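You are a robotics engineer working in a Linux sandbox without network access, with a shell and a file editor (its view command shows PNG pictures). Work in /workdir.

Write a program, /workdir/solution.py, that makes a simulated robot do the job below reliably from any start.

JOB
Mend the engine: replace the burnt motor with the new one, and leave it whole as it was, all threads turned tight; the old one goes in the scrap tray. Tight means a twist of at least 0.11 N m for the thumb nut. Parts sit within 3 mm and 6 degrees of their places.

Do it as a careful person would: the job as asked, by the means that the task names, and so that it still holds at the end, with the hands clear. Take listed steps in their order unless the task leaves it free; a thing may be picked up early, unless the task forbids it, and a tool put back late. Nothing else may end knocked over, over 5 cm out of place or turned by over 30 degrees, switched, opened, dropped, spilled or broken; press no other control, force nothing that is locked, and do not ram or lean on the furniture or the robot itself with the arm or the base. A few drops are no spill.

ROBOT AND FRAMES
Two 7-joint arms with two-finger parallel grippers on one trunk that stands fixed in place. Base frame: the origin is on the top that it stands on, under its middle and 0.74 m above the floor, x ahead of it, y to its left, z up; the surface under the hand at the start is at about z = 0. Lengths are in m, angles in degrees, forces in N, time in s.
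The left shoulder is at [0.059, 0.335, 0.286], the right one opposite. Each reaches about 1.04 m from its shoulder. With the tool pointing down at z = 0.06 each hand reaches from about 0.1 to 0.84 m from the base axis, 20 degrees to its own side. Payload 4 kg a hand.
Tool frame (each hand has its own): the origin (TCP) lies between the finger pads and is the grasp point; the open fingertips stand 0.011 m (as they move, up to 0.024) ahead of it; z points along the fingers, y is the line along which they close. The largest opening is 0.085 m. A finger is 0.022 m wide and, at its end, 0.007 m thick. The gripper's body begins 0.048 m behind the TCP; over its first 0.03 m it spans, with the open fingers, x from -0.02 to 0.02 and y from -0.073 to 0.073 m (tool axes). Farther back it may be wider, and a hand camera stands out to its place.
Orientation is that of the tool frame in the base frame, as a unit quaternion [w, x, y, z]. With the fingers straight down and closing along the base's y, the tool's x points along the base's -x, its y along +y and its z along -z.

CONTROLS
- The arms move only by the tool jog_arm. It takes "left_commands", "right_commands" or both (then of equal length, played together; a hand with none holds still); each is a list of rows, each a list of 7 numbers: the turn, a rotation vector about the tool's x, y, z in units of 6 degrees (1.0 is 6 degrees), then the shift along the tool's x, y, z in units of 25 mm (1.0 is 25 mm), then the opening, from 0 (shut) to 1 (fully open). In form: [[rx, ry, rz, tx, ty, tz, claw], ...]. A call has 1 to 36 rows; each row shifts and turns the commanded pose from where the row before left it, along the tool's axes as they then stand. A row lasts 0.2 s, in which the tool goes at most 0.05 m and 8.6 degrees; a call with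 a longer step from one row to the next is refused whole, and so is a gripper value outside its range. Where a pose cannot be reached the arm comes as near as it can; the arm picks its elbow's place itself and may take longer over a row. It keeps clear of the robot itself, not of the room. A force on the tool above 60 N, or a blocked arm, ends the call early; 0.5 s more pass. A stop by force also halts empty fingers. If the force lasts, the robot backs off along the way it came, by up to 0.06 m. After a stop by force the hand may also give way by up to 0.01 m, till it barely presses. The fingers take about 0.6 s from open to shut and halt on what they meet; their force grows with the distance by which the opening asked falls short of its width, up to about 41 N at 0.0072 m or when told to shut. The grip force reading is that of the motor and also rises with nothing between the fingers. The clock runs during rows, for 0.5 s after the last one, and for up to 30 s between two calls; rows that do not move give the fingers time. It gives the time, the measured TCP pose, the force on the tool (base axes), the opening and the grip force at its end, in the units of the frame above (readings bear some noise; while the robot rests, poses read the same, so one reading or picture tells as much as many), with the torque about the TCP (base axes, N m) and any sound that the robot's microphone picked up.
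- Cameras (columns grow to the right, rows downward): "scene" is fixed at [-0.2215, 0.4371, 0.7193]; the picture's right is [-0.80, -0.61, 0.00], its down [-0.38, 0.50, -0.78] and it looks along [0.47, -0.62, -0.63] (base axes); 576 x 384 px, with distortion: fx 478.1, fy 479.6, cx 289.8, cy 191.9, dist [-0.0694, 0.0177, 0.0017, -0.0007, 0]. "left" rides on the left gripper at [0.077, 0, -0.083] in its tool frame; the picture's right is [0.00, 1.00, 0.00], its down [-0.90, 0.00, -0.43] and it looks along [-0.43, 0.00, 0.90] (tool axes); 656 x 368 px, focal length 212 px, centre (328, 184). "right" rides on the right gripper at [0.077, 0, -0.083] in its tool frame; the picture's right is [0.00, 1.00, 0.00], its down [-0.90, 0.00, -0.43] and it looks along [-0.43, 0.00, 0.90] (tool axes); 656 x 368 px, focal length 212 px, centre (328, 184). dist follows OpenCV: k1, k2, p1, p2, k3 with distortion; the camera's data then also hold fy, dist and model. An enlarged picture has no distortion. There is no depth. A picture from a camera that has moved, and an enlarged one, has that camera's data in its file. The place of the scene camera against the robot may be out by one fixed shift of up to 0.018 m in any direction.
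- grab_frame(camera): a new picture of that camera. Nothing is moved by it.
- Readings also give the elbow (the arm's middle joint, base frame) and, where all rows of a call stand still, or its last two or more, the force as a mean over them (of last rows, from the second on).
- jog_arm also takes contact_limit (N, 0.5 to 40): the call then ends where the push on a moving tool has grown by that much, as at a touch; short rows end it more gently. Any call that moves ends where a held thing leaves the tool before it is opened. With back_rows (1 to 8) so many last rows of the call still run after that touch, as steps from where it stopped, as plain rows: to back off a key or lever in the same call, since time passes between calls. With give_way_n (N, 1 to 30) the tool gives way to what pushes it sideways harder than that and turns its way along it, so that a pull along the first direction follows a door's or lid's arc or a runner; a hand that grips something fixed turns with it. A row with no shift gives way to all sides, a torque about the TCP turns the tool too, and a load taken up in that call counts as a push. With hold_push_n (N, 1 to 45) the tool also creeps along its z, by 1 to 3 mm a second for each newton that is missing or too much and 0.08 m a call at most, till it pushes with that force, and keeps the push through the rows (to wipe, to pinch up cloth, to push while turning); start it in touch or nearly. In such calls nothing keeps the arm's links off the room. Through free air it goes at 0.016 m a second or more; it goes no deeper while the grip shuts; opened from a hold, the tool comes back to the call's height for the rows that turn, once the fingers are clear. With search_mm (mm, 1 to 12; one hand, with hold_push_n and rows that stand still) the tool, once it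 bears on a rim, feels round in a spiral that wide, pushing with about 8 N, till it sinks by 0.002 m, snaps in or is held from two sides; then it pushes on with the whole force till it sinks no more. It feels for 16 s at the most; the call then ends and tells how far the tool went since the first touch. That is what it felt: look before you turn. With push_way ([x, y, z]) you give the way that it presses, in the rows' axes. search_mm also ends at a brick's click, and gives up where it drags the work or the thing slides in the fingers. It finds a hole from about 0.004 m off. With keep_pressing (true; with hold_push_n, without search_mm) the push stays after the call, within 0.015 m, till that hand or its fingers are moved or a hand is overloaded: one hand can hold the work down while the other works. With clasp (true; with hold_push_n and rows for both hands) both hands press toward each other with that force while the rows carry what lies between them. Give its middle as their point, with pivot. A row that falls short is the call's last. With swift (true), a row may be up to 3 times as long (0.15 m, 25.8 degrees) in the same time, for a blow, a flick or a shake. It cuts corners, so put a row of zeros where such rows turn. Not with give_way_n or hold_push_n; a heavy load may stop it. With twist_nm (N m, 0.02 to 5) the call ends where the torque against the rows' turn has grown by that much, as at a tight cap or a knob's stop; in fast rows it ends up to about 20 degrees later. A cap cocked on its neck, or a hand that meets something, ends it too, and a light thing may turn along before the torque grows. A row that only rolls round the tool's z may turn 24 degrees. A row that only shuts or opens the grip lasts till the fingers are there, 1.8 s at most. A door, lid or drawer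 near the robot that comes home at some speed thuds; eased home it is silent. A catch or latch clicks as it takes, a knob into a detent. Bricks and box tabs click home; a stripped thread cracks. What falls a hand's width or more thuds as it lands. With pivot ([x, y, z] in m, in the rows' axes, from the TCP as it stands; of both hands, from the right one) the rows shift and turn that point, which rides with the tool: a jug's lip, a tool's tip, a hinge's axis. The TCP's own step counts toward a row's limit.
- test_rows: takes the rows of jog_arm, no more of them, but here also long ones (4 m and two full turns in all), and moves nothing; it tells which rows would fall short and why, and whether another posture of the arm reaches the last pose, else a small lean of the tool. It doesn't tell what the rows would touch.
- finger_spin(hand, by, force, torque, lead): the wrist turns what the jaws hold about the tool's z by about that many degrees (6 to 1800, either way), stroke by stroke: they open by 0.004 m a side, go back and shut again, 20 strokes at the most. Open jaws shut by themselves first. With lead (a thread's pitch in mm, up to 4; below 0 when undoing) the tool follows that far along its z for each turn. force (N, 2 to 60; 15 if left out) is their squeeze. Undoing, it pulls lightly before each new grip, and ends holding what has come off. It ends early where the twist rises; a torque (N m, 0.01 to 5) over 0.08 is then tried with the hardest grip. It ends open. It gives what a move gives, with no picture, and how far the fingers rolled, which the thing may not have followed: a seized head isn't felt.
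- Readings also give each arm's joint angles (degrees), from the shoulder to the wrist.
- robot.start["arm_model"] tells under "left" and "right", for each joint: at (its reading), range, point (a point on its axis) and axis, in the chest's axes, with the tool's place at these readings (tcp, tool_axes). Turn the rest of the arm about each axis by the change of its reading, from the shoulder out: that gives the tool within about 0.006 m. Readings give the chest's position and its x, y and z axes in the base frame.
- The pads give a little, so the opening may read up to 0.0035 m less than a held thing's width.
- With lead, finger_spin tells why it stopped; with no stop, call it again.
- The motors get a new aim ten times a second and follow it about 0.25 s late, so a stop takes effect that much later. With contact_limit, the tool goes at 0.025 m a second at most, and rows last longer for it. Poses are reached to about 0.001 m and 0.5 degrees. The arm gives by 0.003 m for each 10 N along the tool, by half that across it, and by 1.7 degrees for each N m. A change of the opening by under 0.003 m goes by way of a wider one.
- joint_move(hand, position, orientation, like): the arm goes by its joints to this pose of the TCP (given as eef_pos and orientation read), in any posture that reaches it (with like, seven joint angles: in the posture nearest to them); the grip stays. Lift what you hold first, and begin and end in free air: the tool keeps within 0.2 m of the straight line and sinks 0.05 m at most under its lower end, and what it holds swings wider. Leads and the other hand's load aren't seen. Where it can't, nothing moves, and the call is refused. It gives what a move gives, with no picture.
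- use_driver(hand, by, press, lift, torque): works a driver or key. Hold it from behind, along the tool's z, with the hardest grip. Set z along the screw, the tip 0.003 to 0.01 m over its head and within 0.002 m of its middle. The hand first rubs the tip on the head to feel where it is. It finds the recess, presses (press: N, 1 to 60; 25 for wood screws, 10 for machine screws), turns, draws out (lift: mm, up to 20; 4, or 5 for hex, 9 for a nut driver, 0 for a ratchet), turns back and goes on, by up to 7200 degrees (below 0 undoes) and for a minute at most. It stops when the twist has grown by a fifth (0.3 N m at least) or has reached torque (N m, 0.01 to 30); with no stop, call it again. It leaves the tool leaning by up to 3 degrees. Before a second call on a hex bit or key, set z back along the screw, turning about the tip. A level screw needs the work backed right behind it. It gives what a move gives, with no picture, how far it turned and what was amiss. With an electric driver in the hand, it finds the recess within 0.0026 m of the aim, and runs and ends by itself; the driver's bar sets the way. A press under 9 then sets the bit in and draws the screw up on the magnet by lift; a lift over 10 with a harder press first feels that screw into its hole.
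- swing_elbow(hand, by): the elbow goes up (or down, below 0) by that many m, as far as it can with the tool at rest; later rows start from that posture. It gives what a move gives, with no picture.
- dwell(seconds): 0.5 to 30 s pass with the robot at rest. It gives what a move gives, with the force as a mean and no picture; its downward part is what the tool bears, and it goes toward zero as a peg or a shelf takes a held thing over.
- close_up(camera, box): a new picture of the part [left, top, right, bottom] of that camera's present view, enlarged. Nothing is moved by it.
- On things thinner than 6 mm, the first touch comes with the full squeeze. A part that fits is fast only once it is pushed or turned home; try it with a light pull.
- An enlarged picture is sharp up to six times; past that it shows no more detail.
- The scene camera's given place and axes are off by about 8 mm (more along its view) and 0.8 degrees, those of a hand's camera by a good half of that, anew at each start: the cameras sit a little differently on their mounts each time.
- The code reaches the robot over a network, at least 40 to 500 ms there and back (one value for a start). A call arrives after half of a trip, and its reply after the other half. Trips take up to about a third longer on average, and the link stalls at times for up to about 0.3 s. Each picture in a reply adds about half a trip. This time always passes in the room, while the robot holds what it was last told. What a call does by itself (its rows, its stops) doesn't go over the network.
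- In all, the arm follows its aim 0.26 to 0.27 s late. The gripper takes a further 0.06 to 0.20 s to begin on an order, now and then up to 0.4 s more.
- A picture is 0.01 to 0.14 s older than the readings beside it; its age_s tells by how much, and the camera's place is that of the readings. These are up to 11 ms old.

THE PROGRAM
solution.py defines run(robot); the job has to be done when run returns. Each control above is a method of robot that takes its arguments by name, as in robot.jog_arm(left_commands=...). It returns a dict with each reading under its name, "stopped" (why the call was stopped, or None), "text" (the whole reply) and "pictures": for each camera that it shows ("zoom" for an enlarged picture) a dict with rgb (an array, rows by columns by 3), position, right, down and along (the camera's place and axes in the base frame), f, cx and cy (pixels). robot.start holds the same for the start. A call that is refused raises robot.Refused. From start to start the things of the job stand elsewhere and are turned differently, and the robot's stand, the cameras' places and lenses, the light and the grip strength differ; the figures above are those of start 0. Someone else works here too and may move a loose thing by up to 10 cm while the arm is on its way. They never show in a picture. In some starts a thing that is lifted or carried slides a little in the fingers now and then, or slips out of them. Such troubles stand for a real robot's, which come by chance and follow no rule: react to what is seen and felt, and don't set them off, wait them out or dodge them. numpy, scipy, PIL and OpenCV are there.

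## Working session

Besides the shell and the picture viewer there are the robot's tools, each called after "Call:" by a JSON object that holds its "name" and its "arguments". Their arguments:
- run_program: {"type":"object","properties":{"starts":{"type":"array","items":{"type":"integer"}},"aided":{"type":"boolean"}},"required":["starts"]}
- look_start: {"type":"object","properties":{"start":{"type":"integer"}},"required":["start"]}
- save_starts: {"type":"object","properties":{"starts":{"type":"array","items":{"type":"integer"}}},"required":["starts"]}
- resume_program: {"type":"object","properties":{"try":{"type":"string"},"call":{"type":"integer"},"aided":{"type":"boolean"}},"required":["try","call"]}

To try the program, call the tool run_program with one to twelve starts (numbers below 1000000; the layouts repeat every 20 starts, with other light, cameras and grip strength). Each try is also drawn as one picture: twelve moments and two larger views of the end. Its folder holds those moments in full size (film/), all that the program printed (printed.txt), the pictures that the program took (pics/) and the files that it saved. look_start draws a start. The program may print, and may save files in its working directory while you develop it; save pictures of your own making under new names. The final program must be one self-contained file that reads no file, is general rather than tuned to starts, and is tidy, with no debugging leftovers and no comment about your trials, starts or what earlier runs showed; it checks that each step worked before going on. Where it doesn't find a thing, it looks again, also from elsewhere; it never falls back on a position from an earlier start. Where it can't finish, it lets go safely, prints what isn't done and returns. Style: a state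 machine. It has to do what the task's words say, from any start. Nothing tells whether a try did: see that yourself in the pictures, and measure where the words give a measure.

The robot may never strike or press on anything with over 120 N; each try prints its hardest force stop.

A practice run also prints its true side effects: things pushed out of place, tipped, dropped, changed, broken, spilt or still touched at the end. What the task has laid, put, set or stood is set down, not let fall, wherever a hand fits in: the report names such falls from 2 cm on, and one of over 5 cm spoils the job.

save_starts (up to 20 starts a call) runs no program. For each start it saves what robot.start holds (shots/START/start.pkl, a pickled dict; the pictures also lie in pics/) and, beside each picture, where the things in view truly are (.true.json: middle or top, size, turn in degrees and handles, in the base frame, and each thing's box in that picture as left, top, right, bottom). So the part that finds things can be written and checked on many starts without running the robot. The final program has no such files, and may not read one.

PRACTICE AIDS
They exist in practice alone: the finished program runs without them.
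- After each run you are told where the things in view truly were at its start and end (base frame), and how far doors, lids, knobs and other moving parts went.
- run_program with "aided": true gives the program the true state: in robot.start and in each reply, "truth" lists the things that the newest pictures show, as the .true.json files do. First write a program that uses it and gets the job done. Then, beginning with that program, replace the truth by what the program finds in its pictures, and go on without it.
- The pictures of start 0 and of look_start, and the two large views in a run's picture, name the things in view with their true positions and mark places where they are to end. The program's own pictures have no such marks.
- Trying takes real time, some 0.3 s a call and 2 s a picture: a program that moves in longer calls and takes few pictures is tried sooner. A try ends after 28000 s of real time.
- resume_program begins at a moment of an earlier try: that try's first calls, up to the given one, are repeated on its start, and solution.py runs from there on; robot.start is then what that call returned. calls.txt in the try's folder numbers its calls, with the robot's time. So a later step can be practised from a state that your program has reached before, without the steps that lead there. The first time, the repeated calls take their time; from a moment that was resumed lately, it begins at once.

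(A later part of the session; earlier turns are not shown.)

```bash
cd /workdir && cat src/e_hand.py src/c_parts.py
```

```text
# -------------------------------------------------------------------- hand

WIDEST = 0.085
PITCH = 0.0008
DOWN = np.diag([1.0, -1.0, -1.0])


def pointing(place, yaw, lean=(0, 0)):
    """A tool pose: fingers down with the camera's side toward yaw, then leant over."""
    return frame(place, turn([*lean, 0]) @ turn([0, 0, yaw]) @ DOWN)


def stance(pose, near):
    """A tool pose as place, yaw and lean, with the yaw counted to lie closest to near."""
    axis = np.cross(-UP, pose[:3, 2])
    lean = unit(axis) * np.degrees(np.arctan2(np.linalg.norm(axis), -pose[2, 2]))
    yaw = heading(turn(-lean) @ pose[:3, :3])
    return np.r_[pose[:3, 3], near + wrap(yaw - near), lean[:2]]


class Hand:
    """One arm and its gripper."""

    def __init__(self, robot, side):
        self.robot, self.side = robot, side
        self.sign = 1 if side == 'left' else -1
        self.shoulder = np.array([0.06, 0.33 * self.sign, 0.286])
        self.read(robot.start)
        self.width = min(self.opening, WIDEST)

    def read(self, reply):
        w, x, y, z = reply[self.side + '_orientation']
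        self.pose = frame(reply[self.side + '_eef_pos'], Rotation.from_quat([x, y, z, w]).as_matrix())
        self.opening = reply[self.side + '_opening']
        self.joints = reply[self.side + '_joint angles']
        self.elbow = np.array(reply[self.side + '_elbow'])
        self.yaw = stance(self.pose, self.bearing(self.pose) - self.sign * self.joints[6])[3]
        return reply

    def to_wrist(self, pose):
        return carry(pose, (0, 0, -0.31)) - self.shoulder

    def bearing(self, pose):
        """The yaw at which the wrist is in the middle of its range."""
        x, y, _ = self.to_wrist(pose)
        return np.degrees(np.arctan2(y, x))

    def in_range(self, pose):
        return 0.255 < np.linalg.norm(self.to_wrist(pose)) < 0.715

    def handy(self, pose):
        """Whether the arm comes to a pose with its elbow up and its wrist not wound too far."""
        *_, yaw, lean_x, lean_y = stance(pose, 0)
        return self.in_range(pose) and abs(wrap(yaw - self.bearing(pose))) < 166 - np.hypot(lean_x, lean_y)

    def course(self, goals, step=0.035, rate=7.5):
        """The poses, one for each row, that lead from here through the goals."""
        poses, here = [], stance(self.pose, self.yaw)
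        for goal in goals:
            there = stance(goal, here[3])
            if abs(there[3] - self.bearing(goal)) > 183:
                there = stance(goal, self.bearing(goal))
            way = there - here
            count = max(np.linalg.norm(way[:3]) / step, (abs(way[3]) + np.hypot(*way[4:])) / rate)
            stops = np.linspace(here, there, 2 + int(count - 1e-6))[1:]
            poses += [pointing(stop[:3], stop[3], stop[4:]) for stop in stops]
            here = there
        return poses

    def row(self, rotation=(0, 0, 0), move=(0, 0, 0)):
        return [*(float(v) / 6 for v in rotation), *(float(v) / 0.025 for v in move),
                float(np.clip(self.width / WIDEST, 0, 1))]

    def rows(self, poses):
        steps = [inverse(a) @ b for a, b in zip([self.pose, *poses], poses)]
        return [self.row(turn_of(step[:3, :3]), step[:3, 3]) for step in steps]

    def call(self, control, **arguments):
        try:
            return getattr(self.robot, control)(**arguments)
        except self.robot.Refused as refusal:
            raise Trouble(f'{control} was refused: {refusal}') from None

    def play(self, rows, **options):
        """Runs rows; gives the reason if they were stopped."""
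        return self.read(self.call('jog_arm', **{self.side + '_commands': rows}, **options))['stopped']

    def go(self, *goals, step=0.035, **options):
        """Moves through the goals; gives the reason if the move was stopped."""
        while goals:
            poses = self.course(goals, step * 1.001, 7.51)
            stopped = self.play(self.rows(poses[:36]), **options)
            if stopped:
                return stopped
            goals = poses[36:]
        return None

    def reach(self, *goals, **options):
        """Moves through the goals and makes sure of having come to the last."""
        for _ in range(2):
            stopped = self.go(*goals, **options)
            distance, angle = apart(self.pose, goals[-1])
            if distance < 0.003 and angle < 1.5:
                return
            if stopped or distance > 0.03:
                break
            goals = goals[-1:]
        raise Trouble(f'the hand did not get there ({stopped or "out of reach"})')

    def settle(self, goal, within=0.0007):
        for _ in range(4):
            distance, angle = apart(self.pose, goal)
            if distance < within and angle < 0.7:
                return
            self.go(goal)

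    def can_reach(self, *goals):
        poses = self.course(goals, 0.08, 20)
        rows = self.rows(poses[::-1 - len(poses) // 37][::-1])
        with suppress(Trouble):
            return 'every row is in reach' in self.call('test_rows', **{self.side + '_commands': rows})['text']
        return False

    def raise_elbow(self):
        """Swings the elbow back up if it has drifted to one side."""
        aside = np.cross(unit(self.to_wrist(self.pose) * (1, 1, 0)), self.elbow - self.shoulder)[2]
        if abs(aside) > 0.1:
            with suppress(Trouble):
                self.read(self.call('swing_elbow', hand=self.side, by=0.3))

    def contorted(self):
        """Whether the upper arm has got twisted round, which narrows the shoulder's range."""
        return abs(self.joints[2]) > 110

    def untwisting_pose(self):
        """A pose at which the upper arm stands upright, so that it can twist with the tool at rest."""
        bearing = self.bearing(self.pose)
        place = self.shoulder + turn((0, 0, bearing))[:, 0] * 0.29
        return pointing((*place[:2], 0.28), bearing)

    def untwist(self):
        x, y, z, w = Rotation.from_matrix(self.pose[:3, :3]).as_quat()
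        self.read(self.call('joint_move', hand=self.side, position=self.pose[:3, 3].tolist(),
                            orientation=[w, x, y, z], like=[-self.bearing(self.pose), 2, 0, 110, 0, 68, 0]))

    def grip(self, width):
        self.width = min(width, WIDEST)
        self.play([self.row()])

    def roll(self, angle, rate, lead=0.0, **options):
        """Rolls about the tool's z, following a thread; gives the angle that it went."""
        count = 1 + int(abs(angle) / rate - 1e-6)
        before = self.yaw
        self.play([self.row((0, 0, angle / count), (0, 0, lead * angle / 360 / count))] * count, **options)
        return abs(self.yaw - before)

    def feel_in(self):
        """Presses lightly and feels round for the place where the load sinks in."""
        self.play([self.row()] * 2, hold_push_n=8, search_mm=3)

    def tighten(self, torque):
        """Turns what lies between the fingers till it takes the torque; tells whether it did."""
        reply = self.read(self.call('finger_spin', hand=self.side, by=120, force=20, torque=torque,
                                    lead=1000 * PITCH))
        self.width = min(self.opening, WIDEST)
        return 'rose to the torque' in reply['text']

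# The engine's frame lies on the table midway between the two studs, with x toward
# the engine's front.  A part's frame lies in the middle of its foot.
STUD = 48
STUD_TIP = 0.115
NUT_TOPS = np.array([[-STUD, 0, 122], [STUD, 0, 122]]) / 1000


def stud_holes(radius):
    return [ring(radius, x, corners=14) for x in (-STUD, STUD)]


def nut_solids(x=0, z=0):
    return (Solid(ring(10.9, x), z + 6, z + 16, 'brass', holes=[ring(3, x, corners=12)]),
            Solid(ring(6, x, corners=12), z, z + 6, weight=0))


def stud_solids():
    return [Solid(ring(radius, x, corners=12), low, high, weight=weight) for x in (-STUD, STUD)
            for radius, low, high, weight in ((2.5, 43, 113.5, 2), (1.7, 113.5, 115, 1))]


def motor_shape(can, band, wheel):
    outline = oblong(-12, 12, 4, 26, 6.5)
    return Shape(box(-20, 20, -12, 12, 0, 3.5, can, weight=0.5),
                 Solid(outline, -18.2, 14, can, ALONG_X, weight=0.5),
                 Solid(outline, 14, 19, band, ALONG_X),
                 Solid(ring(9, 0, 15), 21, 31, wheel, ALONG_X),
                 Solid(ring(4, 0, 15, 12), -32, -21, 'brown', ALONG_X, weight=0.5), step=0.002)


NUT = Shape(*nut_solids(), step=0.002)
NEW_MOTOR = motor_shape('grey', 'blue', 'brass')
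BURNT_MOTOR = motor_shape('dark', 'dark', 'dark')
CLAMP = Shape(box(-56, 56, -12, 12, 10, 15, 'orange', 2, holes=stud_holes(3.25)),
              box(-56, -39, -12, 12, 0, 10, weight=0.3), box(39, 56, -12, 12, 0, 10, weight=0.3))
BALLAST = Shape(box(-58, 58, -17, 17, 0, 12, 'grey', 2, holes=stud_holes(3.25)))
CIRCUIT = Shape(box(-56, 56, -15, 15, 7, 9, 'green', 2, holes=stud_holes(3.25)),
                box(-9, 9, -9, 9, 9, 12, weight=0.5), box(-32, -18, -5, 5, 9, 11, weight=0.5),
                box(18, 32, -5, 5, 9, 11, weight=0.5), box(-54, 54, -12, 12, 0, 7, weight=0))
BODY = Shape(box(-86, 69.5, -21, 21, 0, 63, 'blue', holes=stud_holes(4.25)),
             box(-85, 69, -21.3, 21.3, 9, 12, 'brass', weight=0.5),
             box(-134.5, -86.5, -26, 26, 0, 77, 'blue', weight=0.6),
             box(-126.5, -94.5, -26.3, 26.3, 47.5, 71.5, 'dark', weight=0.6),
             box(-136, -85, -28, 28, 77, 81, 'grey', weight=0.4), step=0.004)
NUT_PAIR = Shape(*nut_solids(-STUD, 106), *nut_solids(STUD, 106),
                 box(-86, 69.5, -21, 21, 60, 106, 'blue', weight=0), step=0.002)
ENGINE = Shape(*NUT_PAIR.solids[:4], box(-86, 69.5, -21, 21, 43, 106, 'blue'),
               box(-136, -85, -28, 28, 120, 124, 'grey'), step=0.004)
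CHASSIS = Shape(box(-136.5, 73.5, -28, 28, 40, 43, 'dark'), box(-145, 82, -24, 24, 9, 40, weight=0),
                box(-24, 24, -16, 16, 43, 45.5, holes=[oblong(-20.5, 20.5, -12.5, 12.5)]), *stud_solids())
TRAY = Shape(box(-42, 42, -51, 51, 0, 4, 'red', weight=0.3),
             box(-45, -42, -54, 54, 0, 20), box(42, 45, -54, 54, 0, 20),
             box(-45, 45, -54, -51, 0, 20), box(-45, 45, 51, 54, 0, 20), step=0.005)
SERVICE_BOARD = Shape(box(-266, 204, -75, 75, 0, 9, 'wood', 3),
                      box(-113, 51, -38, 38, 9, 21, weight=0), step=0.008)
LEAFLET = Shape(Solid([[-96, 0], [96, 0], [96, 265], [92, 265]], -216, 216, axes=ALONG_X, weight=0),
                box(-216, 216, 0, 325, 0, 1, 'grey', axes=twist([0, -0.096, 0, 54.6, 0, 0])), step=0.012)
LEAFLET_ZONE = Shape(Solid([[-120, 0], [115, 0], [115, 285], [85, 285]], -238, 238, axes=ALONG_X, weight=0))
ENGINE_ZONE = Shape(box(-145, 85, -35, 35, 0, 175, weight=0))
WALL = Shape(box(-700, 700, 540, 600, 0, 500, weight=0))
ROBOT_FOOT = Shape(Solid(ring(48), 0, 90, weight=0), box(-90, 52, -30, 30, 70, 120, weight=0),
                   box(-120, 25, -20, 20, 105, 500, weight=0),
                   Solid(ring(52, 60, 330), 0, 330, weight=0), Solid(ring(52, 60, -330), 0, 330, weight=0))


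def fingertip(opening):
    """How far the fingertips stand ahead of the tool's origin."""
    return np.sqrt(0.0575 ** 2 - (opening / 2 - 0.0057) ** 2) - 0.033


def gripper(opening):
    """The hand's shape in the tool frame."""
    return gripper_shape(round(1000 * np.clip(opening, 0, 0.085)))


@lru_cache(None)
def gripper_shape(opening):
    half, end = opening / 2, 1000 * fingertip(opening / 1000)
    links = np.array([[half + 7, end - 12], [half, end - 38], [12, -60], [40, -66],
                      [half / 2 + 52, -48], [half + 15, end - 15]])
    return Shape(box(-11, 11, half, half + 7.5, end - 38, end, weight=0),
                 box(-11, 11, -half - 7.5, -half, end - 38, end, weight=0),
                 Solid(links, -17, 17, axes=ALONG_X, weight=0),
                 Solid(links[::-1] * (-1, 1), -17, 17, axes=ALONG_X, weight=0),
                 box(-30, 30, -43, 43, -90, -50, weight=0))


WRIST = Shape(Solid(ring(46, corners=12), -330, -90, weight=0),
              box(30, 100, -24, 24, -130, -70, weight=0), box(30, 80, -48, 48, -195, -150, weight=0))
```

```bash
cd /workdir && cat src/d_vision.py
```

```text
# ------------------------------------------------------------------ vision

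LIKELY = 0.15          # the mark from which a match is worth a closer look
SURE = 0.36            # from which it is believed, if none is better
CERTAIN = 0.55         # from which no better one is looked for
HUES = {'blue': (200, 245, 0.45), 'green': (105, 170, 0.3), 'orange': (15, 45, 0.6),
        'brass': (22, 66, 0.5), 'brown': (5, 42, 0.5), 'red': (-18, 12, 0.5),
        'wood': (28, 58, 0.25)}


class Picture:
    """One picture, the pose of its camera, and the things that may block its view."""

    def __init__(self, data, mount=np.eye(4), blockers=()):
        self.rgb = np.ascontiguousarray(data['rgb'])
        self.given = frame(data['position'], np.c_[data['right'], data['down'], data['along']])
        self.pose = self.given @ mount
        self.focal, self.centre = data['f'], np.array([data['cx'], data['cy']]) - 0.5
        self.size = np.array(self.rgb.shape[1::-1])
        self.own_blockers = self.blockers = list(blockers)
        self.maps = {}

    @property
    def eye(self):
        return self.pose[:3, 3]

    def project(self, points):
        local = (points - self.eye) @ self.pose[:3, :3]
        return self.centre + self.focal * local[..., :2] / np.maximum(local[..., 2:], 1e-3)

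    def shows(self, pixels):
        return np.all((pixels > 2) & (pixels < self.size - 3), -1)

    def clear(self, points):
        """Whether each point is in the picture with nothing known in front of it."""
        seen = self.shows(self.project(points))
        for shape, pose in self.blockers:
            seen &= ~shape.hides(pose, points, self.eye)
        return seen

    def on_level(self, pixels, z):
        rays = np.c_[(pixels - self.centre) / self.focal, np.ones(len(pixels))] @ self.pose[:3, :3].T
        return self.eye + rays * ((z - self.eye[2]) / np.minimum(rays[:, 2], -1e-3))[:, None]

    def pixels_per_metre(self, point):
        return self.focal / max((point - self.eye) @ self.pose[:3, 2], 0.03)

    @staticmethod
    def sample(image, pixels, outside=0.0):
        flat = pixels.reshape(-1, 2).astype(np.float32)
        padded = np.resize(flat, (-(-max(len(flat), 1) // 1024), 1024, 2)) if len(flat) else \
            np.zeros((1, 1, 2), np.float32)
        values = cv2.remap(image, padded, None, cv2.INTER_LINEAR, borderValue=outside)
        return values.reshape(-1, *image.shape[2:])[:len(flat)].reshape(*pixels.shape[:-1], *image.shape[2:])

    def slopes(self, blur):
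        """Products of the colour slopes, scaled so that a sharp step gives its height squared."""
        blur = round(1.4 ** round(np.log(max(blur, 0.9)) / np.log(1.4)), 2)
        if blur not in self.maps:
            smooth = cv2.GaussianBlur(np.log(self.rgb.astype(np.float32) + 20), (0, 0), blur)
            scale = np.hypot(blur, 0.8) * 2.5 / 8
            dx = cv2.Sobel(smooth, cv2.CV_32F, 1, 0, scale=scale)
            dy = cv2.Sobel(smooth, cv2.CV_32F, 0, 1, scale=scale)
            self.maps[blur] = np.dstack([(dx * dx).mean(2), (dx * dy).mean(2), (dy * dy).mean(2)])
        return self.maps[blur]

    def steps(self, pixels, across, blur):
        """The squared colour steps across and along lines through the pixels."""
        xx, xy, yy = np.moveaxis(self.sample(self.slopes(blur), pixels), -1, 0)
        nx, ny = across[..., 0], across[..., 1]
        over = xx * nx * nx + 2 * xy * nx * ny + yy * ny * ny
        return over, xx + yy - over

    def edginess(self, pixels, across, blur):
        over, along = self.steps(pixels, across, blur)
        return (over - along) / (over + along + 0.015)

    def likeness(self, colour):
        """How much each pixel looks like the colour, from 0 to 1."""
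        if colour not in self.maps:
            smooth = cv2.GaussianBlur(self.rgb.astype(np.float32) / 255, (0, 0), 1.0)
            hue, saturation, value = cv2.split(cv2.cvtColor(smooth, cv2.COLOR_RGB2HSV))
            saturation = saturation * value / (value + 0.015)
            if colour == 'grey':
                like = np.clip((0.42 - saturation) / 0.12, 0, 1) * np.clip((value - 0.07) / 0.05, 0, 1)
            elif colour == 'dark':
                like = np.clip((0.45 - value) / 0.15, 0, 1)
            else:
                low, high, least = HUES[colour]
                inside = (high - low) / 2 - abs(wrap(hue - (low + high) / 2))
                like = np.clip(inside / 6 + 1, 0, 1) * np.clip((saturation - least) / 0.12 + 1, 0, 1)
            if colour == 'brass':
                like = np.maximum(like, 0.65 * np.clip((value - 0.72) / 0.1, 0, 1))  # it glares
            self.maps[colour] = like.astype(np.float32)
        return self.maps[colour]


def facing(edges, eye):
    """Which edges face an eye (or each of many) that is given in the shape's frame."""
    sight = eye[..., None, :] - edges[:, :3]
    first, second = (sight * edges[:, 6:9]).sum(-1) > 0, (sight * edges[:, 9:12]).sum(-1) > 0
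    return np.where(edges[:, 12] > 0, first ^ second, first | second)


def seen_edges(shape, pose, picture):
    edges = shape.edges[facing(shape.edges, carry(inverse(pose), picture.eye))]
    points = carry(pose, edges[:, :3])
    return edges[picture.clear(points) & ~shape.hides(pose, points, picture.eye)]


def drawn(picture, points, directions):
    """Pixels of points on lines, the lines' normals there, and how little they are foreshortened."""
    pixels = picture.project(points)
    along = picture.project(points + 0.0005 * directions) - pixels
    full = np.linalg.norm(np.cross(unit(points - picture.eye), directions), axis=-1)
    return pixels, unit(along)[..., ::-1] * (1, -1), full


def match(shape, pose, pictures):
    """How well the edges and the colours of a shape at a pose agree with the pictures, 0 to 1."""
    marks = []
    for picture in pictures:
        edges = seen_edges(shape, pose, picture)
        if len(edges) < 12:
            continue
        pixels, across, full = drawn(picture, carry(pose, edges[:, :3]), edges[:, 3:6] @ pose[:3, :3].T)
        blur = 0.0003 * picture.pixels_per_metre(pose[:3, 3])
        edge = np.average(picture.edginess(pixels, across, blur), weights=edges[:, 13] * full + 1e-9)
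        marks.append(max(edge, 0) * (0.2 + 0.8 * colour_match(shape, pose, picture)))
    return float(np.mean(marks)) if marks else 0.0


def colour_match(shape, pose, picture):
    points = carry(pose, shape.faces[:, :3])
    square = (unit(picture.eye - points) * (shape.faces[:, 3:] @ pose[:3, :3].T)).sum(1)
    seen = (square > 0.3) & picture.clear(points) & ~shape.hides(pose, points, picture.eye)
    marks = [picture.sample(picture.likeness(colour),
                            picture.project(points[seen & (shape.colours == colour)])).mean()
             for colour in set(shape.colours[seen])]
    return float(np.mean(marks)) if marks else 0.5


def refine(shape, pose, pictures, freedom, reach=0.003, pivot=None):
    """Moves a shape's edges onto those of the pictures.

    freedom is the doubt about the pose: three lengths in mm and three angles, along the
    base's axes about the shape's middle, or else in the frame of the pivot.
    """
    pivot = frame(carry(pose, shape.centre)) if pivot is None else pivot
    doubt = np.r_[np.array(freedom[:3]) / 1000, freedom[3:]]
    moved = np.zeros(6)
    for width in np.geomspace(reach, 0.00035, 2 + int(2.5 * np.log(reach / 0.00035))):
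        rates, offsets, strengths, weights, spreads = [], [], [], [], []
        for picture in pictures:
            edges = seen_edges(shape, pose, picture)
            if not len(edges):
                continue
            points = carry(pose, edges[:, :3])
            pixels, across, full = drawn(picture, points, edges[:, 3:6] @ pose[:3, :3].T)
            scale = picture.pixels_per_metre(points.mean(0))
            spread = max(width * scale, 0.9)
            push = np.stack([((picture.project(points + 1e-4 * axis) - pixels) * across).sum(1) / 1e-4
                             for axis in pivot[:3, :3].T], 1)
            ladder = np.linspace(-2.5, 2.5, 25) * spread
            over, along = picture.steps(pixels[:, None] + ladder[:, None] * across[:, None],
                                        across[:, None], spread / 3.5)
            size = np.sqrt(np.maximum(over, 0))
            before, at, after = size[:, :-2], size[:, 1:-1], size[:, 2:]
            peak = (at >= before) & (at > after)
            rest = 0.5 * (before - after) / np.minimum(before - 2 * at + after, -1e-9)
            strength = np.clip((over - along) / (over + along + 0.03), 0, 1)[:, 1:-1] * peak
            rates.append(np.c_[push, np.radians(np.cross(carry(inverse(pivot), points), push))] / spread)
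            offsets.append((ladder[1:-1] + rest * peak * (ladder[1] - ladder[0])) / spread)
            strengths.append(strength ** 2)
            weights.append(edges[:, 13] * full)
        if not rates:
            break
        rates, offsets, strengths = np.vstack(rates), np.vstack(offsets), np.vstack(strengths)
        weights, step = np.concatenate(weights), np.zeros(6)
        for _ in range(8):
            pull = strengths * np.exp(-0.5 * (offsets - (rates @ step)[:, None]) ** 2)
            pull *= (weights / (pull.sum(1) + 0.15))[:, None]
            normal = 0.3 * (rates.T * pull.sum(1)) @ rates + np.diag(doubt ** -2.0)
            step = np.linalg.solve(normal, 0.3 * rates.T @ (pull * offsets).sum(1) - moved / doubt ** 2)
        pose, moved = pivot @ twist(step) @ inverse(pivot) @ pose, moved + step
    return pose


def rough_marks(shape, poses, picture, blur):
    """A quick, blurred match of many poses to one picture."""
    edges = shape.edges[np.random.default_rng(0).permutation(len(shape.edges))]
    middle = carry(inverse(poses[len(poses) // 2]), picture.eye)
    top = poses[0][2, :3]
    edges = edges[np.where(edges[:, 12] > 0, facing(edges, middle),
                           np.maximum(edges[:, 6:9] @ top, edges[:, 9:12] @ top) > 0.5)]
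    edges = edges[~shape.hides(np.eye(4), edges[:, :3], top)][:70]
    faces = np.flatnonzero(shape.faces[:, 3:] @ top > 0.5)
    faces = faces[~shape.hides(np.eye(4), shape.faces[faces, :3], top)]
    pixel_blur = blur * picture.pixels_per_metre(poses[:, :3, 3].mean(0))
    marks = []
    for some in np.array_split(poses, 1 + len(poses) // 4000):
        axes, places = some[:, :3, :3].transpose(0, 2, 1), some[:, None, :3, 3]
        pixels, across, _ = drawn(picture, edges[:, :3] @ axes + places, edges[:, 3:6] @ axes)
        edge = picture.edginess(pixels, across, pixel_blur) @ edges[:, 13] / edges[:, 13].sum()
        colours = []
        for colour in sorted(set(shape.colours[faces])):
            points = shape.faces[faces[shape.colours[faces] == colour], :3]
            points = points[::1 + len(points) // 14]
            colours.append(picture.sample(picture.likeness(colour),
                                          picture.project(points @ axes + places), 0.6).mean(1))
        marks.append((np.maximum(edge, 0) + 0.1) * (0.1 + (np.prod(colours, 0) if colours else 1)))
    return np.concatenate(marks)


def best_of(shape, guesses, pictures, freedom, blur=0.002, keep=3, pivot=None):
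    """Refines the most likely of many guessed poses; gives (mark, pose) pairs, the best first.

    guesses is a list of arrays of poses; those of one array have the same side up.
    """
    found = []
    for poses in (poses for poses in guesses if len(poses)):
        marks = sum(rough_marks(shape, poses, picture, blur) for picture in pictures)
        for _ in range(keep):
            k = marks.argmax()
            if marks[k] <= 0:
                break
            found.append((marks[k], poses[k]))
            near = np.linalg.norm(poses[:, :3, 3] - poses[k, :3, 3], axis=1) < 3 * blur
            alike = (poses[:, :3, :3] * poses[k, :3, :3]).sum((1, 2)) > 2.9
            marks = np.where(near & alike, 0, marks)
    found.sort(key=lambda pair: -pair[0])
    poses = [refine(shape, pose, pictures, freedom, 1.2 * blur, pivot) for _, pose in found[:3 * keep]]
    return sorted(((match(shape, pose, pictures), pose) for pose in poses), key=lambda pair: -pair[0])


def lattice(places, yaws, rest=np.eye(4)):
    """The poses of a thing that lies as in rest, at every one of the places and yaws."""
    poses = np.tile(np.array([shift(yaw=yaw) @ rest for yaw in yaws]), (len(places), 1, 1))
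    poses[:, :3, 3] += np.repeat(places, len(yaws), 0)
    return poses


def disc(centre, radius, step):
    line = np.arange(-int(radius / step), int(radius / step) + 1) * step
    offsets = np.stack(np.meshgrid(line, line, [0.0]), -1).reshape(-1, 3)
    return np.asarray(centre, float) + offsets[np.linalg.norm(offsets, axis=1) <= radius]


def around(pose, radius, swing=0):
    """Poses that lie beside a pose and are turned a little against it."""
    return lattice(disc(pose[:3, 3], radius, 0.003), np.arange(-swing, swing + 1, 4), frame(axes=pose[:3, :3]))


def sight_nuts(picture, engine):
    """The pixels of both nuts' tops in a picture of the whole engine, or None."""
    guesses = [around(raised(engine, z), 0.021, 4) for z in np.arange(-0.018, 0.019, 0.006)]
    mark, pose = best_of(NUT_PAIR, guesses, [picture], (10, 10, 10, 1, 1, 3), keep=2)[0]
    return picture.project(carry(pose, NUT_TOPS)) if mark >= SURE else None


def calibrate(views, engine):
    """How the camera sits on its mount and where the engine stands, from (picture, nuts' tops) pairs."""
    def misses(values):
        tops = carry(shift(values[6], values[7], 0, values[8]), NUT_TOPS)
        errors = []
        for picture, pixels in views:
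            picture.pose = picture.given @ twist(values[:6])
            errors += list((picture.project(tops) - pixels).ravel() / picture.focal / 0.001)
        return np.r_[errors, values[:3] / (0.005, 0.005, 0.01), values[3:6] / 0.7]

    while len(views) >= 4:
        best = least_squares(misses, np.r_[np.zeros(6), engine[:2, 3], heading(engine)],
                             x_scale=[1e-3] * 3 + [0.3] * 3 + [1e-3] * 2 + [0.3]).x
        errors = np.sqrt((misses(best)[:-6].reshape(-1, 4) ** 2).mean(1))
        if errors.max() < 3:
            return twist(best[:6]), shift(best[6], best[7], 0, best[8])
        views = [view for k, view in enumerate(views) if k != errors.argmax()]
    raise Trouble('the thumb nuts are not seen well enough')
```

```bash
cd /workdir && cat src/a_geometry.py src/b_shapes.py; cat dev/lg.sh; cat dev/t.py; cat dev/snap.py; ls dev runs | head -150
```

```text
"""Replaces the burnt motor of a model engine with the new one.

The left hand does the work and finds everything with its own camera, by
matching simple 3-D shapes of the parts to the pictures.  Lengths are in
metres and angles in degrees; a pose is a 4 x 4 matrix in the base frame.
"""
from collections import Counter, namedtuple
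from contextlib import suppress
from enum import Enum, auto
from functools import lru_cache
from itertools import islice, product

import cv2
import numpy as np
from scipy.optimize import least_squares
from scipy.spatial import cKDTree
from scipy.spatial.transform import Rotation

UP = np.array([0.0, 0.0, 1.0])


class Trouble(Exception):
    """A step did not work out."""


class NoView(Trouble):
    """The camera cannot be brought to see a place."""


# ---------------------------------------------------------------- geometry

def turn(vector):
    return Rotation.from_rotvec(np.radians(np.asarray(vector, float))).as_matrix()


def turn_of(matrix):
    return np.degrees(Rotation.from_matrix(matrix).as_rotvec())


def frame(place=(0, 0, 0), axes=np.eye(3)):
    pose = np.eye(4)
    pose[:3, :3], pose[:3, 3] = axes, place
    return pose


def shift(x=0.0, y=0.0, z=0.0, yaw=0.0):
    return frame((x, y, z), turn((0, 0, yaw)))


def raised(pose, height):
    return shift(z=height) @ pose


def twist(step):
    return frame(step[:3], turn(step[3:]))


def inverse(pose):
    return frame(-pose[:3, :3].T @ pose[:3, 3], pose[:3, :3].T)


def carry(pose, points):
    return np.asarray(points, float) @ pose[:3, :3].T + pose[:3, 3]


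def heading(pose):
    return np.degrees(np.arctan2(pose[1, 0], pose[0, 0]))


def tilt(pose):
    return np.degrees(np.arccos(np.clip(pose[2, 2], -1, 1)))


def wrap(angle):
    return (angle + 180) % 360 - 180


def apart(a, b):
    """The distance and the angle between two poses."""
    step = inverse(a) @ b
    return np.linalg.norm(step[:3, 3]), np.linalg.norm(turn_of(step[:3, :3]))


def slid(pivot, before, after):
    """How far a thing has shifted at a pivot, and how far it has turned."""
    return apart(pivot, after @ inverse(before) @ pivot)


def count_near(pose, poses, distance):
    return sum(apart(pose, other)[0] < distance and apart(pose, other)[1] < 8 for other in poses)


def unit(vectors):
    return vectors / np.maximum(np.linalg.norm(vectors, axis=-1, keepdims=True), 1e-12)


# ------------------------------------------------------------------ shapes

def ring(radius, x=0.0, y=0.0, corners=20):
    angles = np.arange(corners) * 2 * np.pi / corners
    return np.c_[x + radius * np.cos(angles), y + radius * np.sin(angles)]


def oblong(x0, x1, y0, y1, radius=0.0):
    if not radius:
        return np.array([[x1, y1], [x0, y1], [x0, y0], [x1, y0]], float)
    centres = oblong(x0 + radius, x1 - radius, y0 + radius, y1 - radius)
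    angles = np.radians(np.arange(4)[:, None] * 90 + np.arange(0, 91, 22.5))
    arcs = centres[:, None] + radius * np.stack([np.cos(angles), np.sin(angles)], -1)
    return arcs.reshape(-1, 2)


ALONG_X = frame(axes=np.array([[0, 0, 1], [1, 0, 0], [0, 1, 0]], float))


class Solid:
    """A convex outline (mm), drawn out from low to high along the z of its frame."""

    def __init__(self, outline, low, high, colour=None, axes=np.eye(4), holes=(), weight=1.0):
        self.outline = np.asarray(outline, float) / 1000
        self.low, self.high = low / 1000, high / 1000
        self.holes = [np.asarray(hole, float) / 1000 for hole in holes]
        self.colour, self.axes, self.weight = colour, axes, weight
        along = unit(np.roll(self.outline, -1, 0) - self.outline)
        self.sides = np.c_[along[:, 1], -along[:, 0], np.zeros(len(along))]
        normals = np.vstack([self.sides, UP, -UP])
        offsets = np.r_[(self.sides[:, :2] * self.outline).sum(1), self.high, -self.low]
        self.normals = normals @ axes[:3, :3].T
        self.offsets = offsets + self.normals @ axes[:3, 3]

    def gap(self, points):
        """How far the points lie outside; below zero inside."""
        return (points @ self.normals.T - self.offsets).max(-1)

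    def hides(self, points, eye):
        """Whether the solid stands between each point and the eye."""
        depth = points @ self.normals.T - self.offsets + 0.0004
        rate = (eye - points) @ self.normals.T
        at = -depth / np.where(abs(rate) < 1e-12, 1e-12, rate)
        enters = np.where(rate < -1e-12, at, 0).max(1)
        leaves = np.where(rate >= -1e-12, at, 1).min(1)
        return np.maximum(enters, 0) < np.minimum(leaves, 1)

    def wire(self, step):
        """Points on the corners and along the edges."""
        rim = np.vstack([np.linspace(a, b, 1 + int(np.linalg.norm(b - a) / step), endpoint=False)
                         for a, b in zip(self.outline, np.roll(self.outline, -1, 0))])
        levels = np.linspace(self.low, self.high, 2 + int((self.high - self.low) / step))
        corners = self.outline[::1 + len(self.outline) // 9]
        return carry(self.axes, [(*point, z) for z in levels[[0, -1]] for point in rim]
                     + [(*point, z) for z in levels[1:-1] for point in corners])

    def edges(self, step):
        """Rows of: point, direction, the two faces' normals, outline only, weight."""
        rows = []

        def line(a, b, first, second, soft=False, weight=1.0):
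            length = np.linalg.norm(b - a)
            count = max(1, round(length / step))
            for k in range(count):
                rows.append([*(a + (b - a) * (k + 0.5) / count), *unit(b - a), *first, *second,
                             soft, weight * self.weight * min(1.0, 2 * length / count / step)])

        for k, corner in enumerate(self.outline):
            following = self.outline[(k + 1) % len(self.outline)]
            for level, face in ((self.high, UP), (self.low, -UP)):
                line(np.r_[corner, level], np.r_[following, level], face, self.sides[k])
            line(np.r_[corner, self.low], np.r_[corner, self.high], self.sides[k - 1],
                 self.sides[k], self.sides[k - 1] @ self.sides[k] > 0.7)
        for hole in self.holes:
            for a, b in zip(hole, np.roll(hole, -1, 0)):
                for level, face in ((self.high, UP), (self.low, -UP)):
                    line(np.r_[a, level], np.r_[b, level], face, face, weight=1.5)
        return self.placed(np.array(rows), 4)

    def faces(self, step):
        """Rows of: point, normal."""
        rows = []
        least, most = self.outline.min(0), self.outline.max(0)
        grid = [np.linspace(a, b, 2 * max(2, round((b - a) / step)) + 1)[1::2]
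                for a, b in zip([*least, self.low], [*most, self.high])]
        for point in ((x, y) for x in grid[0] for y in grid[1]):
            inside = (self.sides[:, :2] * (point - self.outline)).sum(1).max() < -0.0008
            if inside and not any(np.all(abs(point - h.mean(0)) < np.ptp(h, axis=0) / 2 + 0.001)
                                  for h in self.holes):
                rows += [[*point, self.high, *UP], [*point, self.low, *-UP]]
        loop = np.vstack([self.outline, self.outline[:1]])
        way = np.r_[0, np.cumsum(np.linalg.norm(np.diff(loop, axis=0), axis=1))]
        for at in np.arange(step / 2, way[-1], step):
            point = [np.interp(at, way, loop[:, k]) for k in (0, 1)]
            rows += [[*point, z, *self.sides[np.searchsorted(way, at) - 1]] for z in grid[2]]
        return self.placed(np.array(rows), 2)

    def placed(self, rows, triples):
        for k in range(0, 3 * triples, 3):
            rows[:, k:k + 3] = rows[:, k:k + 3] @ self.axes[:3, :3].T
        rows[:, :3] += self.axes[:3, 3]
        return rows


def box(x0, x1, y0, y1, z0, z1, colour=None, radius=0.0, **more):
    return Solid(oblong(x0, x1, y0, y1, radius), z0, z1, colour, **more)


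class Shape:
    """Solids that make up a thing, with points on its edges and on its coloured faces."""

    def __init__(self, *solids, step=0.003):
        self.solids = solids
        edges = [self.outer(s, s.edges(step)) for s in solids if s.weight]
        self.edges = np.vstack(edges) if edges else np.zeros((0, 14))
        faces = [(s.colour, self.outer(s, s.faces(1.6 * step))) for s in solids if s.colour]
        self.faces = np.vstack([rows for _, rows in faces]) if faces else np.zeros((0, 6))
        self.colours = np.array([colour for colour, rows in faces for _ in rows])
        self.points = np.vstack([solid.wire(0.012) for solid in solids])
        self.centre = (self.points.min(0) + self.points.max(0)) / 2
        self.radius = np.linalg.norm(self.points - self.centre, axis=1).max()

    def outer(self, solid, rows):
        """The rows whose points are not buried in another solid."""
        keep = np.ones(len(rows), bool)
        for other in self.solids:
            if other is not solid:
                keep &= other.gap(rows[:, :3]) > -0.0002
        return rows[keep]

    def gap(self, pose, points):
        local = carry(inverse(pose), points)
        return np.min([solid.gap(local) for solid in self.solids], 0)

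    def top(self, pose, places):
        """The height of the shape's upper side over each place, or zero."""
        heights = np.zeros(len(places))
        for solid in self.solids:
            normals = solid.normals @ pose[:3, :3].T
            rest = solid.offsets + normals @ pose[:3, 3] - places[:, :2] @ normals[:, :2].T
            upward = normals[:, 2] > 0.05
            height = (rest[:, upward] / normals[upward, 2]).min(1)
            inside = (height[:, None] * normals[:, 2] <= rest + 1e-6).all(1)
            heights = np.maximum(heights, height * inside)
        return heights

    def lowest(self, pose):
        return (self.points @ pose[2, :3]).min() + pose[2, 3]

    def hides(self, pose, points, eye):
        back = inverse(pose)
        local, eye = carry(back, points), carry(back, eye)
        return np.any([solid.hides(local, eye) for solid in self.solids], 0)



def gap_between(shape, pose, others):
    """The least gap between a shape and some (shape, pose) pairs, up to 3 cm."""
    points, least = carry(pose, shape.points), 0.03
    for other, place in others:
        theirs = carry(place, other.points)
        if max((points.min(0) - theirs.max(0)).max(), (theirs.min(0) - points.max(0)).max()) < least:
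            least = min(least, other.gap(place, points).min(), shape.gap(pose, theirs).min())
    return least
#!/bin/bash
# lg.sh run from to : log lines between call numbers
awk -v a=$2 -v b=$3 '{ if (match($0,/#[0-9]+/)) n=substr($0,RSTART+1,RLENGTH-1)+0; if (n>=a && n<=b) print }' /workdir/runs/$1/log.txt | sed "s/ q\[[^]]*\] / /; s/ (left hand): the force on the tool changed by as much as was asked; the comm.*/ C/; s/ cpu.*//; s/'contact_limit'/cl/; s/'hold_push_n'/hp/; s/'twist_nm'/tw/; s/  */ /g; s/stopped in row/stop/; s/(left hand)//" | cut -c1-${4:-210}
import glob,pickle,sys,time
exec(''.join(open(f).read() for f in sorted(glob.glob('/workdir/src/[a-d]_*.py'))))
sys.path.insert(0,'/workdir/dev')
from montage import montage
np.set_printoptions(precision=4,suppress=True,linewidth=200)
def load(f,mount=np.eye(4)):
    d=pickle.load(open('/workdir/runs/'+f+'.pkl','rb')); p=Picture(d['pic'],mount); p.tool=frame(d['p'],d['R']); p.opening=d['opening']; p.truth=d['truth']; p.name=f; return p
def overlay(pic,items,k=1,crop=None):
    im=cv2.resize(pic.rgb[:,:,::-1],None,fx=k,fy=k,interpolation=cv2.INTER_CUBIC)
    allp=[]
    for shape,pose in items:
        e=seen_edges(shape,pose,pic)
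        if not len(e): continue
        P=carry(pose,e[:,:3]); d=e[:,3:6]@pose[:3,:3].T*0.0005
        for a,b in zip(pic.project(P-d),pic.project(P+d)):
            cv2.line(im,tuple(int(v) for v in ((a+.5)*k-.5)*16),tuple(int(v) for v in ((b+.5)*k-.5)*16),(255,0,255),1,cv2.LINE_AA,4); allp.append(a*k)
    if crop and allp:
        c=(np.min(allp,0)+np.max(allp,0))/2; im=cv2.getRectSubPix(im,crop,(float(int(c[0]))+.5*(1-crop[0]%2),float(int(c[1]))+.5*(1-crop[1]%2)))
    cv2.putText(im,getattr(pic,'name','')[-28:],(3,12),0,0.4,(0,255,255),1)
    return im
def mont(ims,cols,scale=1.0): montage(ims,cols,'/workdir/dev/m1.png',scale,label=False)
def six(T): return np.r_[T[:3,3]*1000,turn_of(T[:3,:3])].round(2)
def loadm(run,n):
    d=pickle.load(open(f'/workdir/runs/{run}/p{n}.pkl','rb')); p=load(f'{run}/p{n}',d['mount']); p.blockers=p.own_blockers=[(gripper(p.opening),p.tool)]; return p
SH={'body':BODY,'clamp':CLAMP,'ballast block':BALLAST,'circuit board':CIRCUIT,'front nut':NUT,'rear nut':NUT,'new motor':NEW_MOTOR,'burnt motor':BURNT_MOTOR,'chassis':CHASSIS,'scrap tray':TRAY,'service board':SERVICE_BOARD,'leaflet':LEAFLET,'wall':WALL,'robot':ROBOT_FOOT}
def fitsof(run): return pickle.load(open(f'/workdir/runs/{run}/fits.pkl','rb'))
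def picsof(run,f):
    P=[loadm(run,n) for n in f['pics']]
    for p in P: p.blockers=p.own_blockers+[(SH[k],v) for k,v in f['poses'].items() if v is not None and k not in (f['name'],f['held'])]
    return P
def show(run,n,k=0):
    f=[f for f in fitsof(run) if f['pics'][-1]==n][-1]
    return [overlay(p,[(SH[f['name']],f['found'][k][1])] if f['found'][k][1] is not None else []) for p in picsof(run,f)]
import glob,pickle,sys,time
exec(''.join(open(f).read() for f in sorted(glob.glob('/workdir/src/*.py'))))
np.set_printoptions(precision=3,suppress=True,linewidth=200)
class R0:
    def __init__(s,n): s.start=pickle.load(open(f'/workdir/shots/{n%20}/start.pkl','rb'))
def bench_of(run,n):
    s=pickle.load(open(f'/workdir/runs/{run}/s{n}.pkl','rb')); b=Bench(Hand(R0(int(run.split('start')[1])),'left'))
    for t in b.things:
        t.__dict__.update(s['things'][t.name])
        if t.name==s['held']: b.held,b.hold=t,Hold(*s['hold'])
    return b
dev:
a4.py
bodycmp.py
brief.py
build.py
drops.py
e1.py
e2.py
e3.py
e4.py
e5.py
e6.py
e7.py
e8.py
e9.py
ed.py
fake.py
held.py
heldtest.py
heldtest2.py
heldtest3.py
hooks.py
leaf.py
leafw.py
lg.sh
lib0.py
lib1.py
m1.png
m2.png
montage.py
mounts.pkl
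o1.txt
o2.txt
one.py
ortho.py
refit.py
seat2.py
seatstat.py
snap.py
src_v15
src_v18
src_v19
src_v22
t.py
t1.py
t2.py
t3.py
t4.py
tidy.txt
v.py
x.py
x1.py
x2.py

runs:
002_start19
003_start19
004_start19
005_start19
005_start6
006_start5
007_start12
007_start19
007_start2
007_start6
008_start12
009_start12
010_start12
011_start19
011_start2
011_start6
012_start1
012_start13
012_start17
012_start26
012_start4
012_start8
013_start1
014_start1
014_start13
014_start17
014_start4
014_start6
014_start8
015_start0
015_start10
015_start11
015_start12
015_start13
015_start16
015_start18
015_start2
015_start3
015_start5
015_start7
015_start9
016_start13
017_start5
018_start10
019_start20
019_start21
019_start22
019_start24
019_start28
019_start29
019_start30
019_start31
019_start33
019_start35
019_start37
019_start38
020_start1
021_start41
021_start42
021_start43
021_start45
021_start46
021_start47
021_start52
021_start54
021_start56
021_start57
021_start58
021_start59
022_start117
022_start40
022_start44
022_start48
022_start49
022_start50
022_start51
022_start53
022_start55
022_start61
022_start77
022_start97
```

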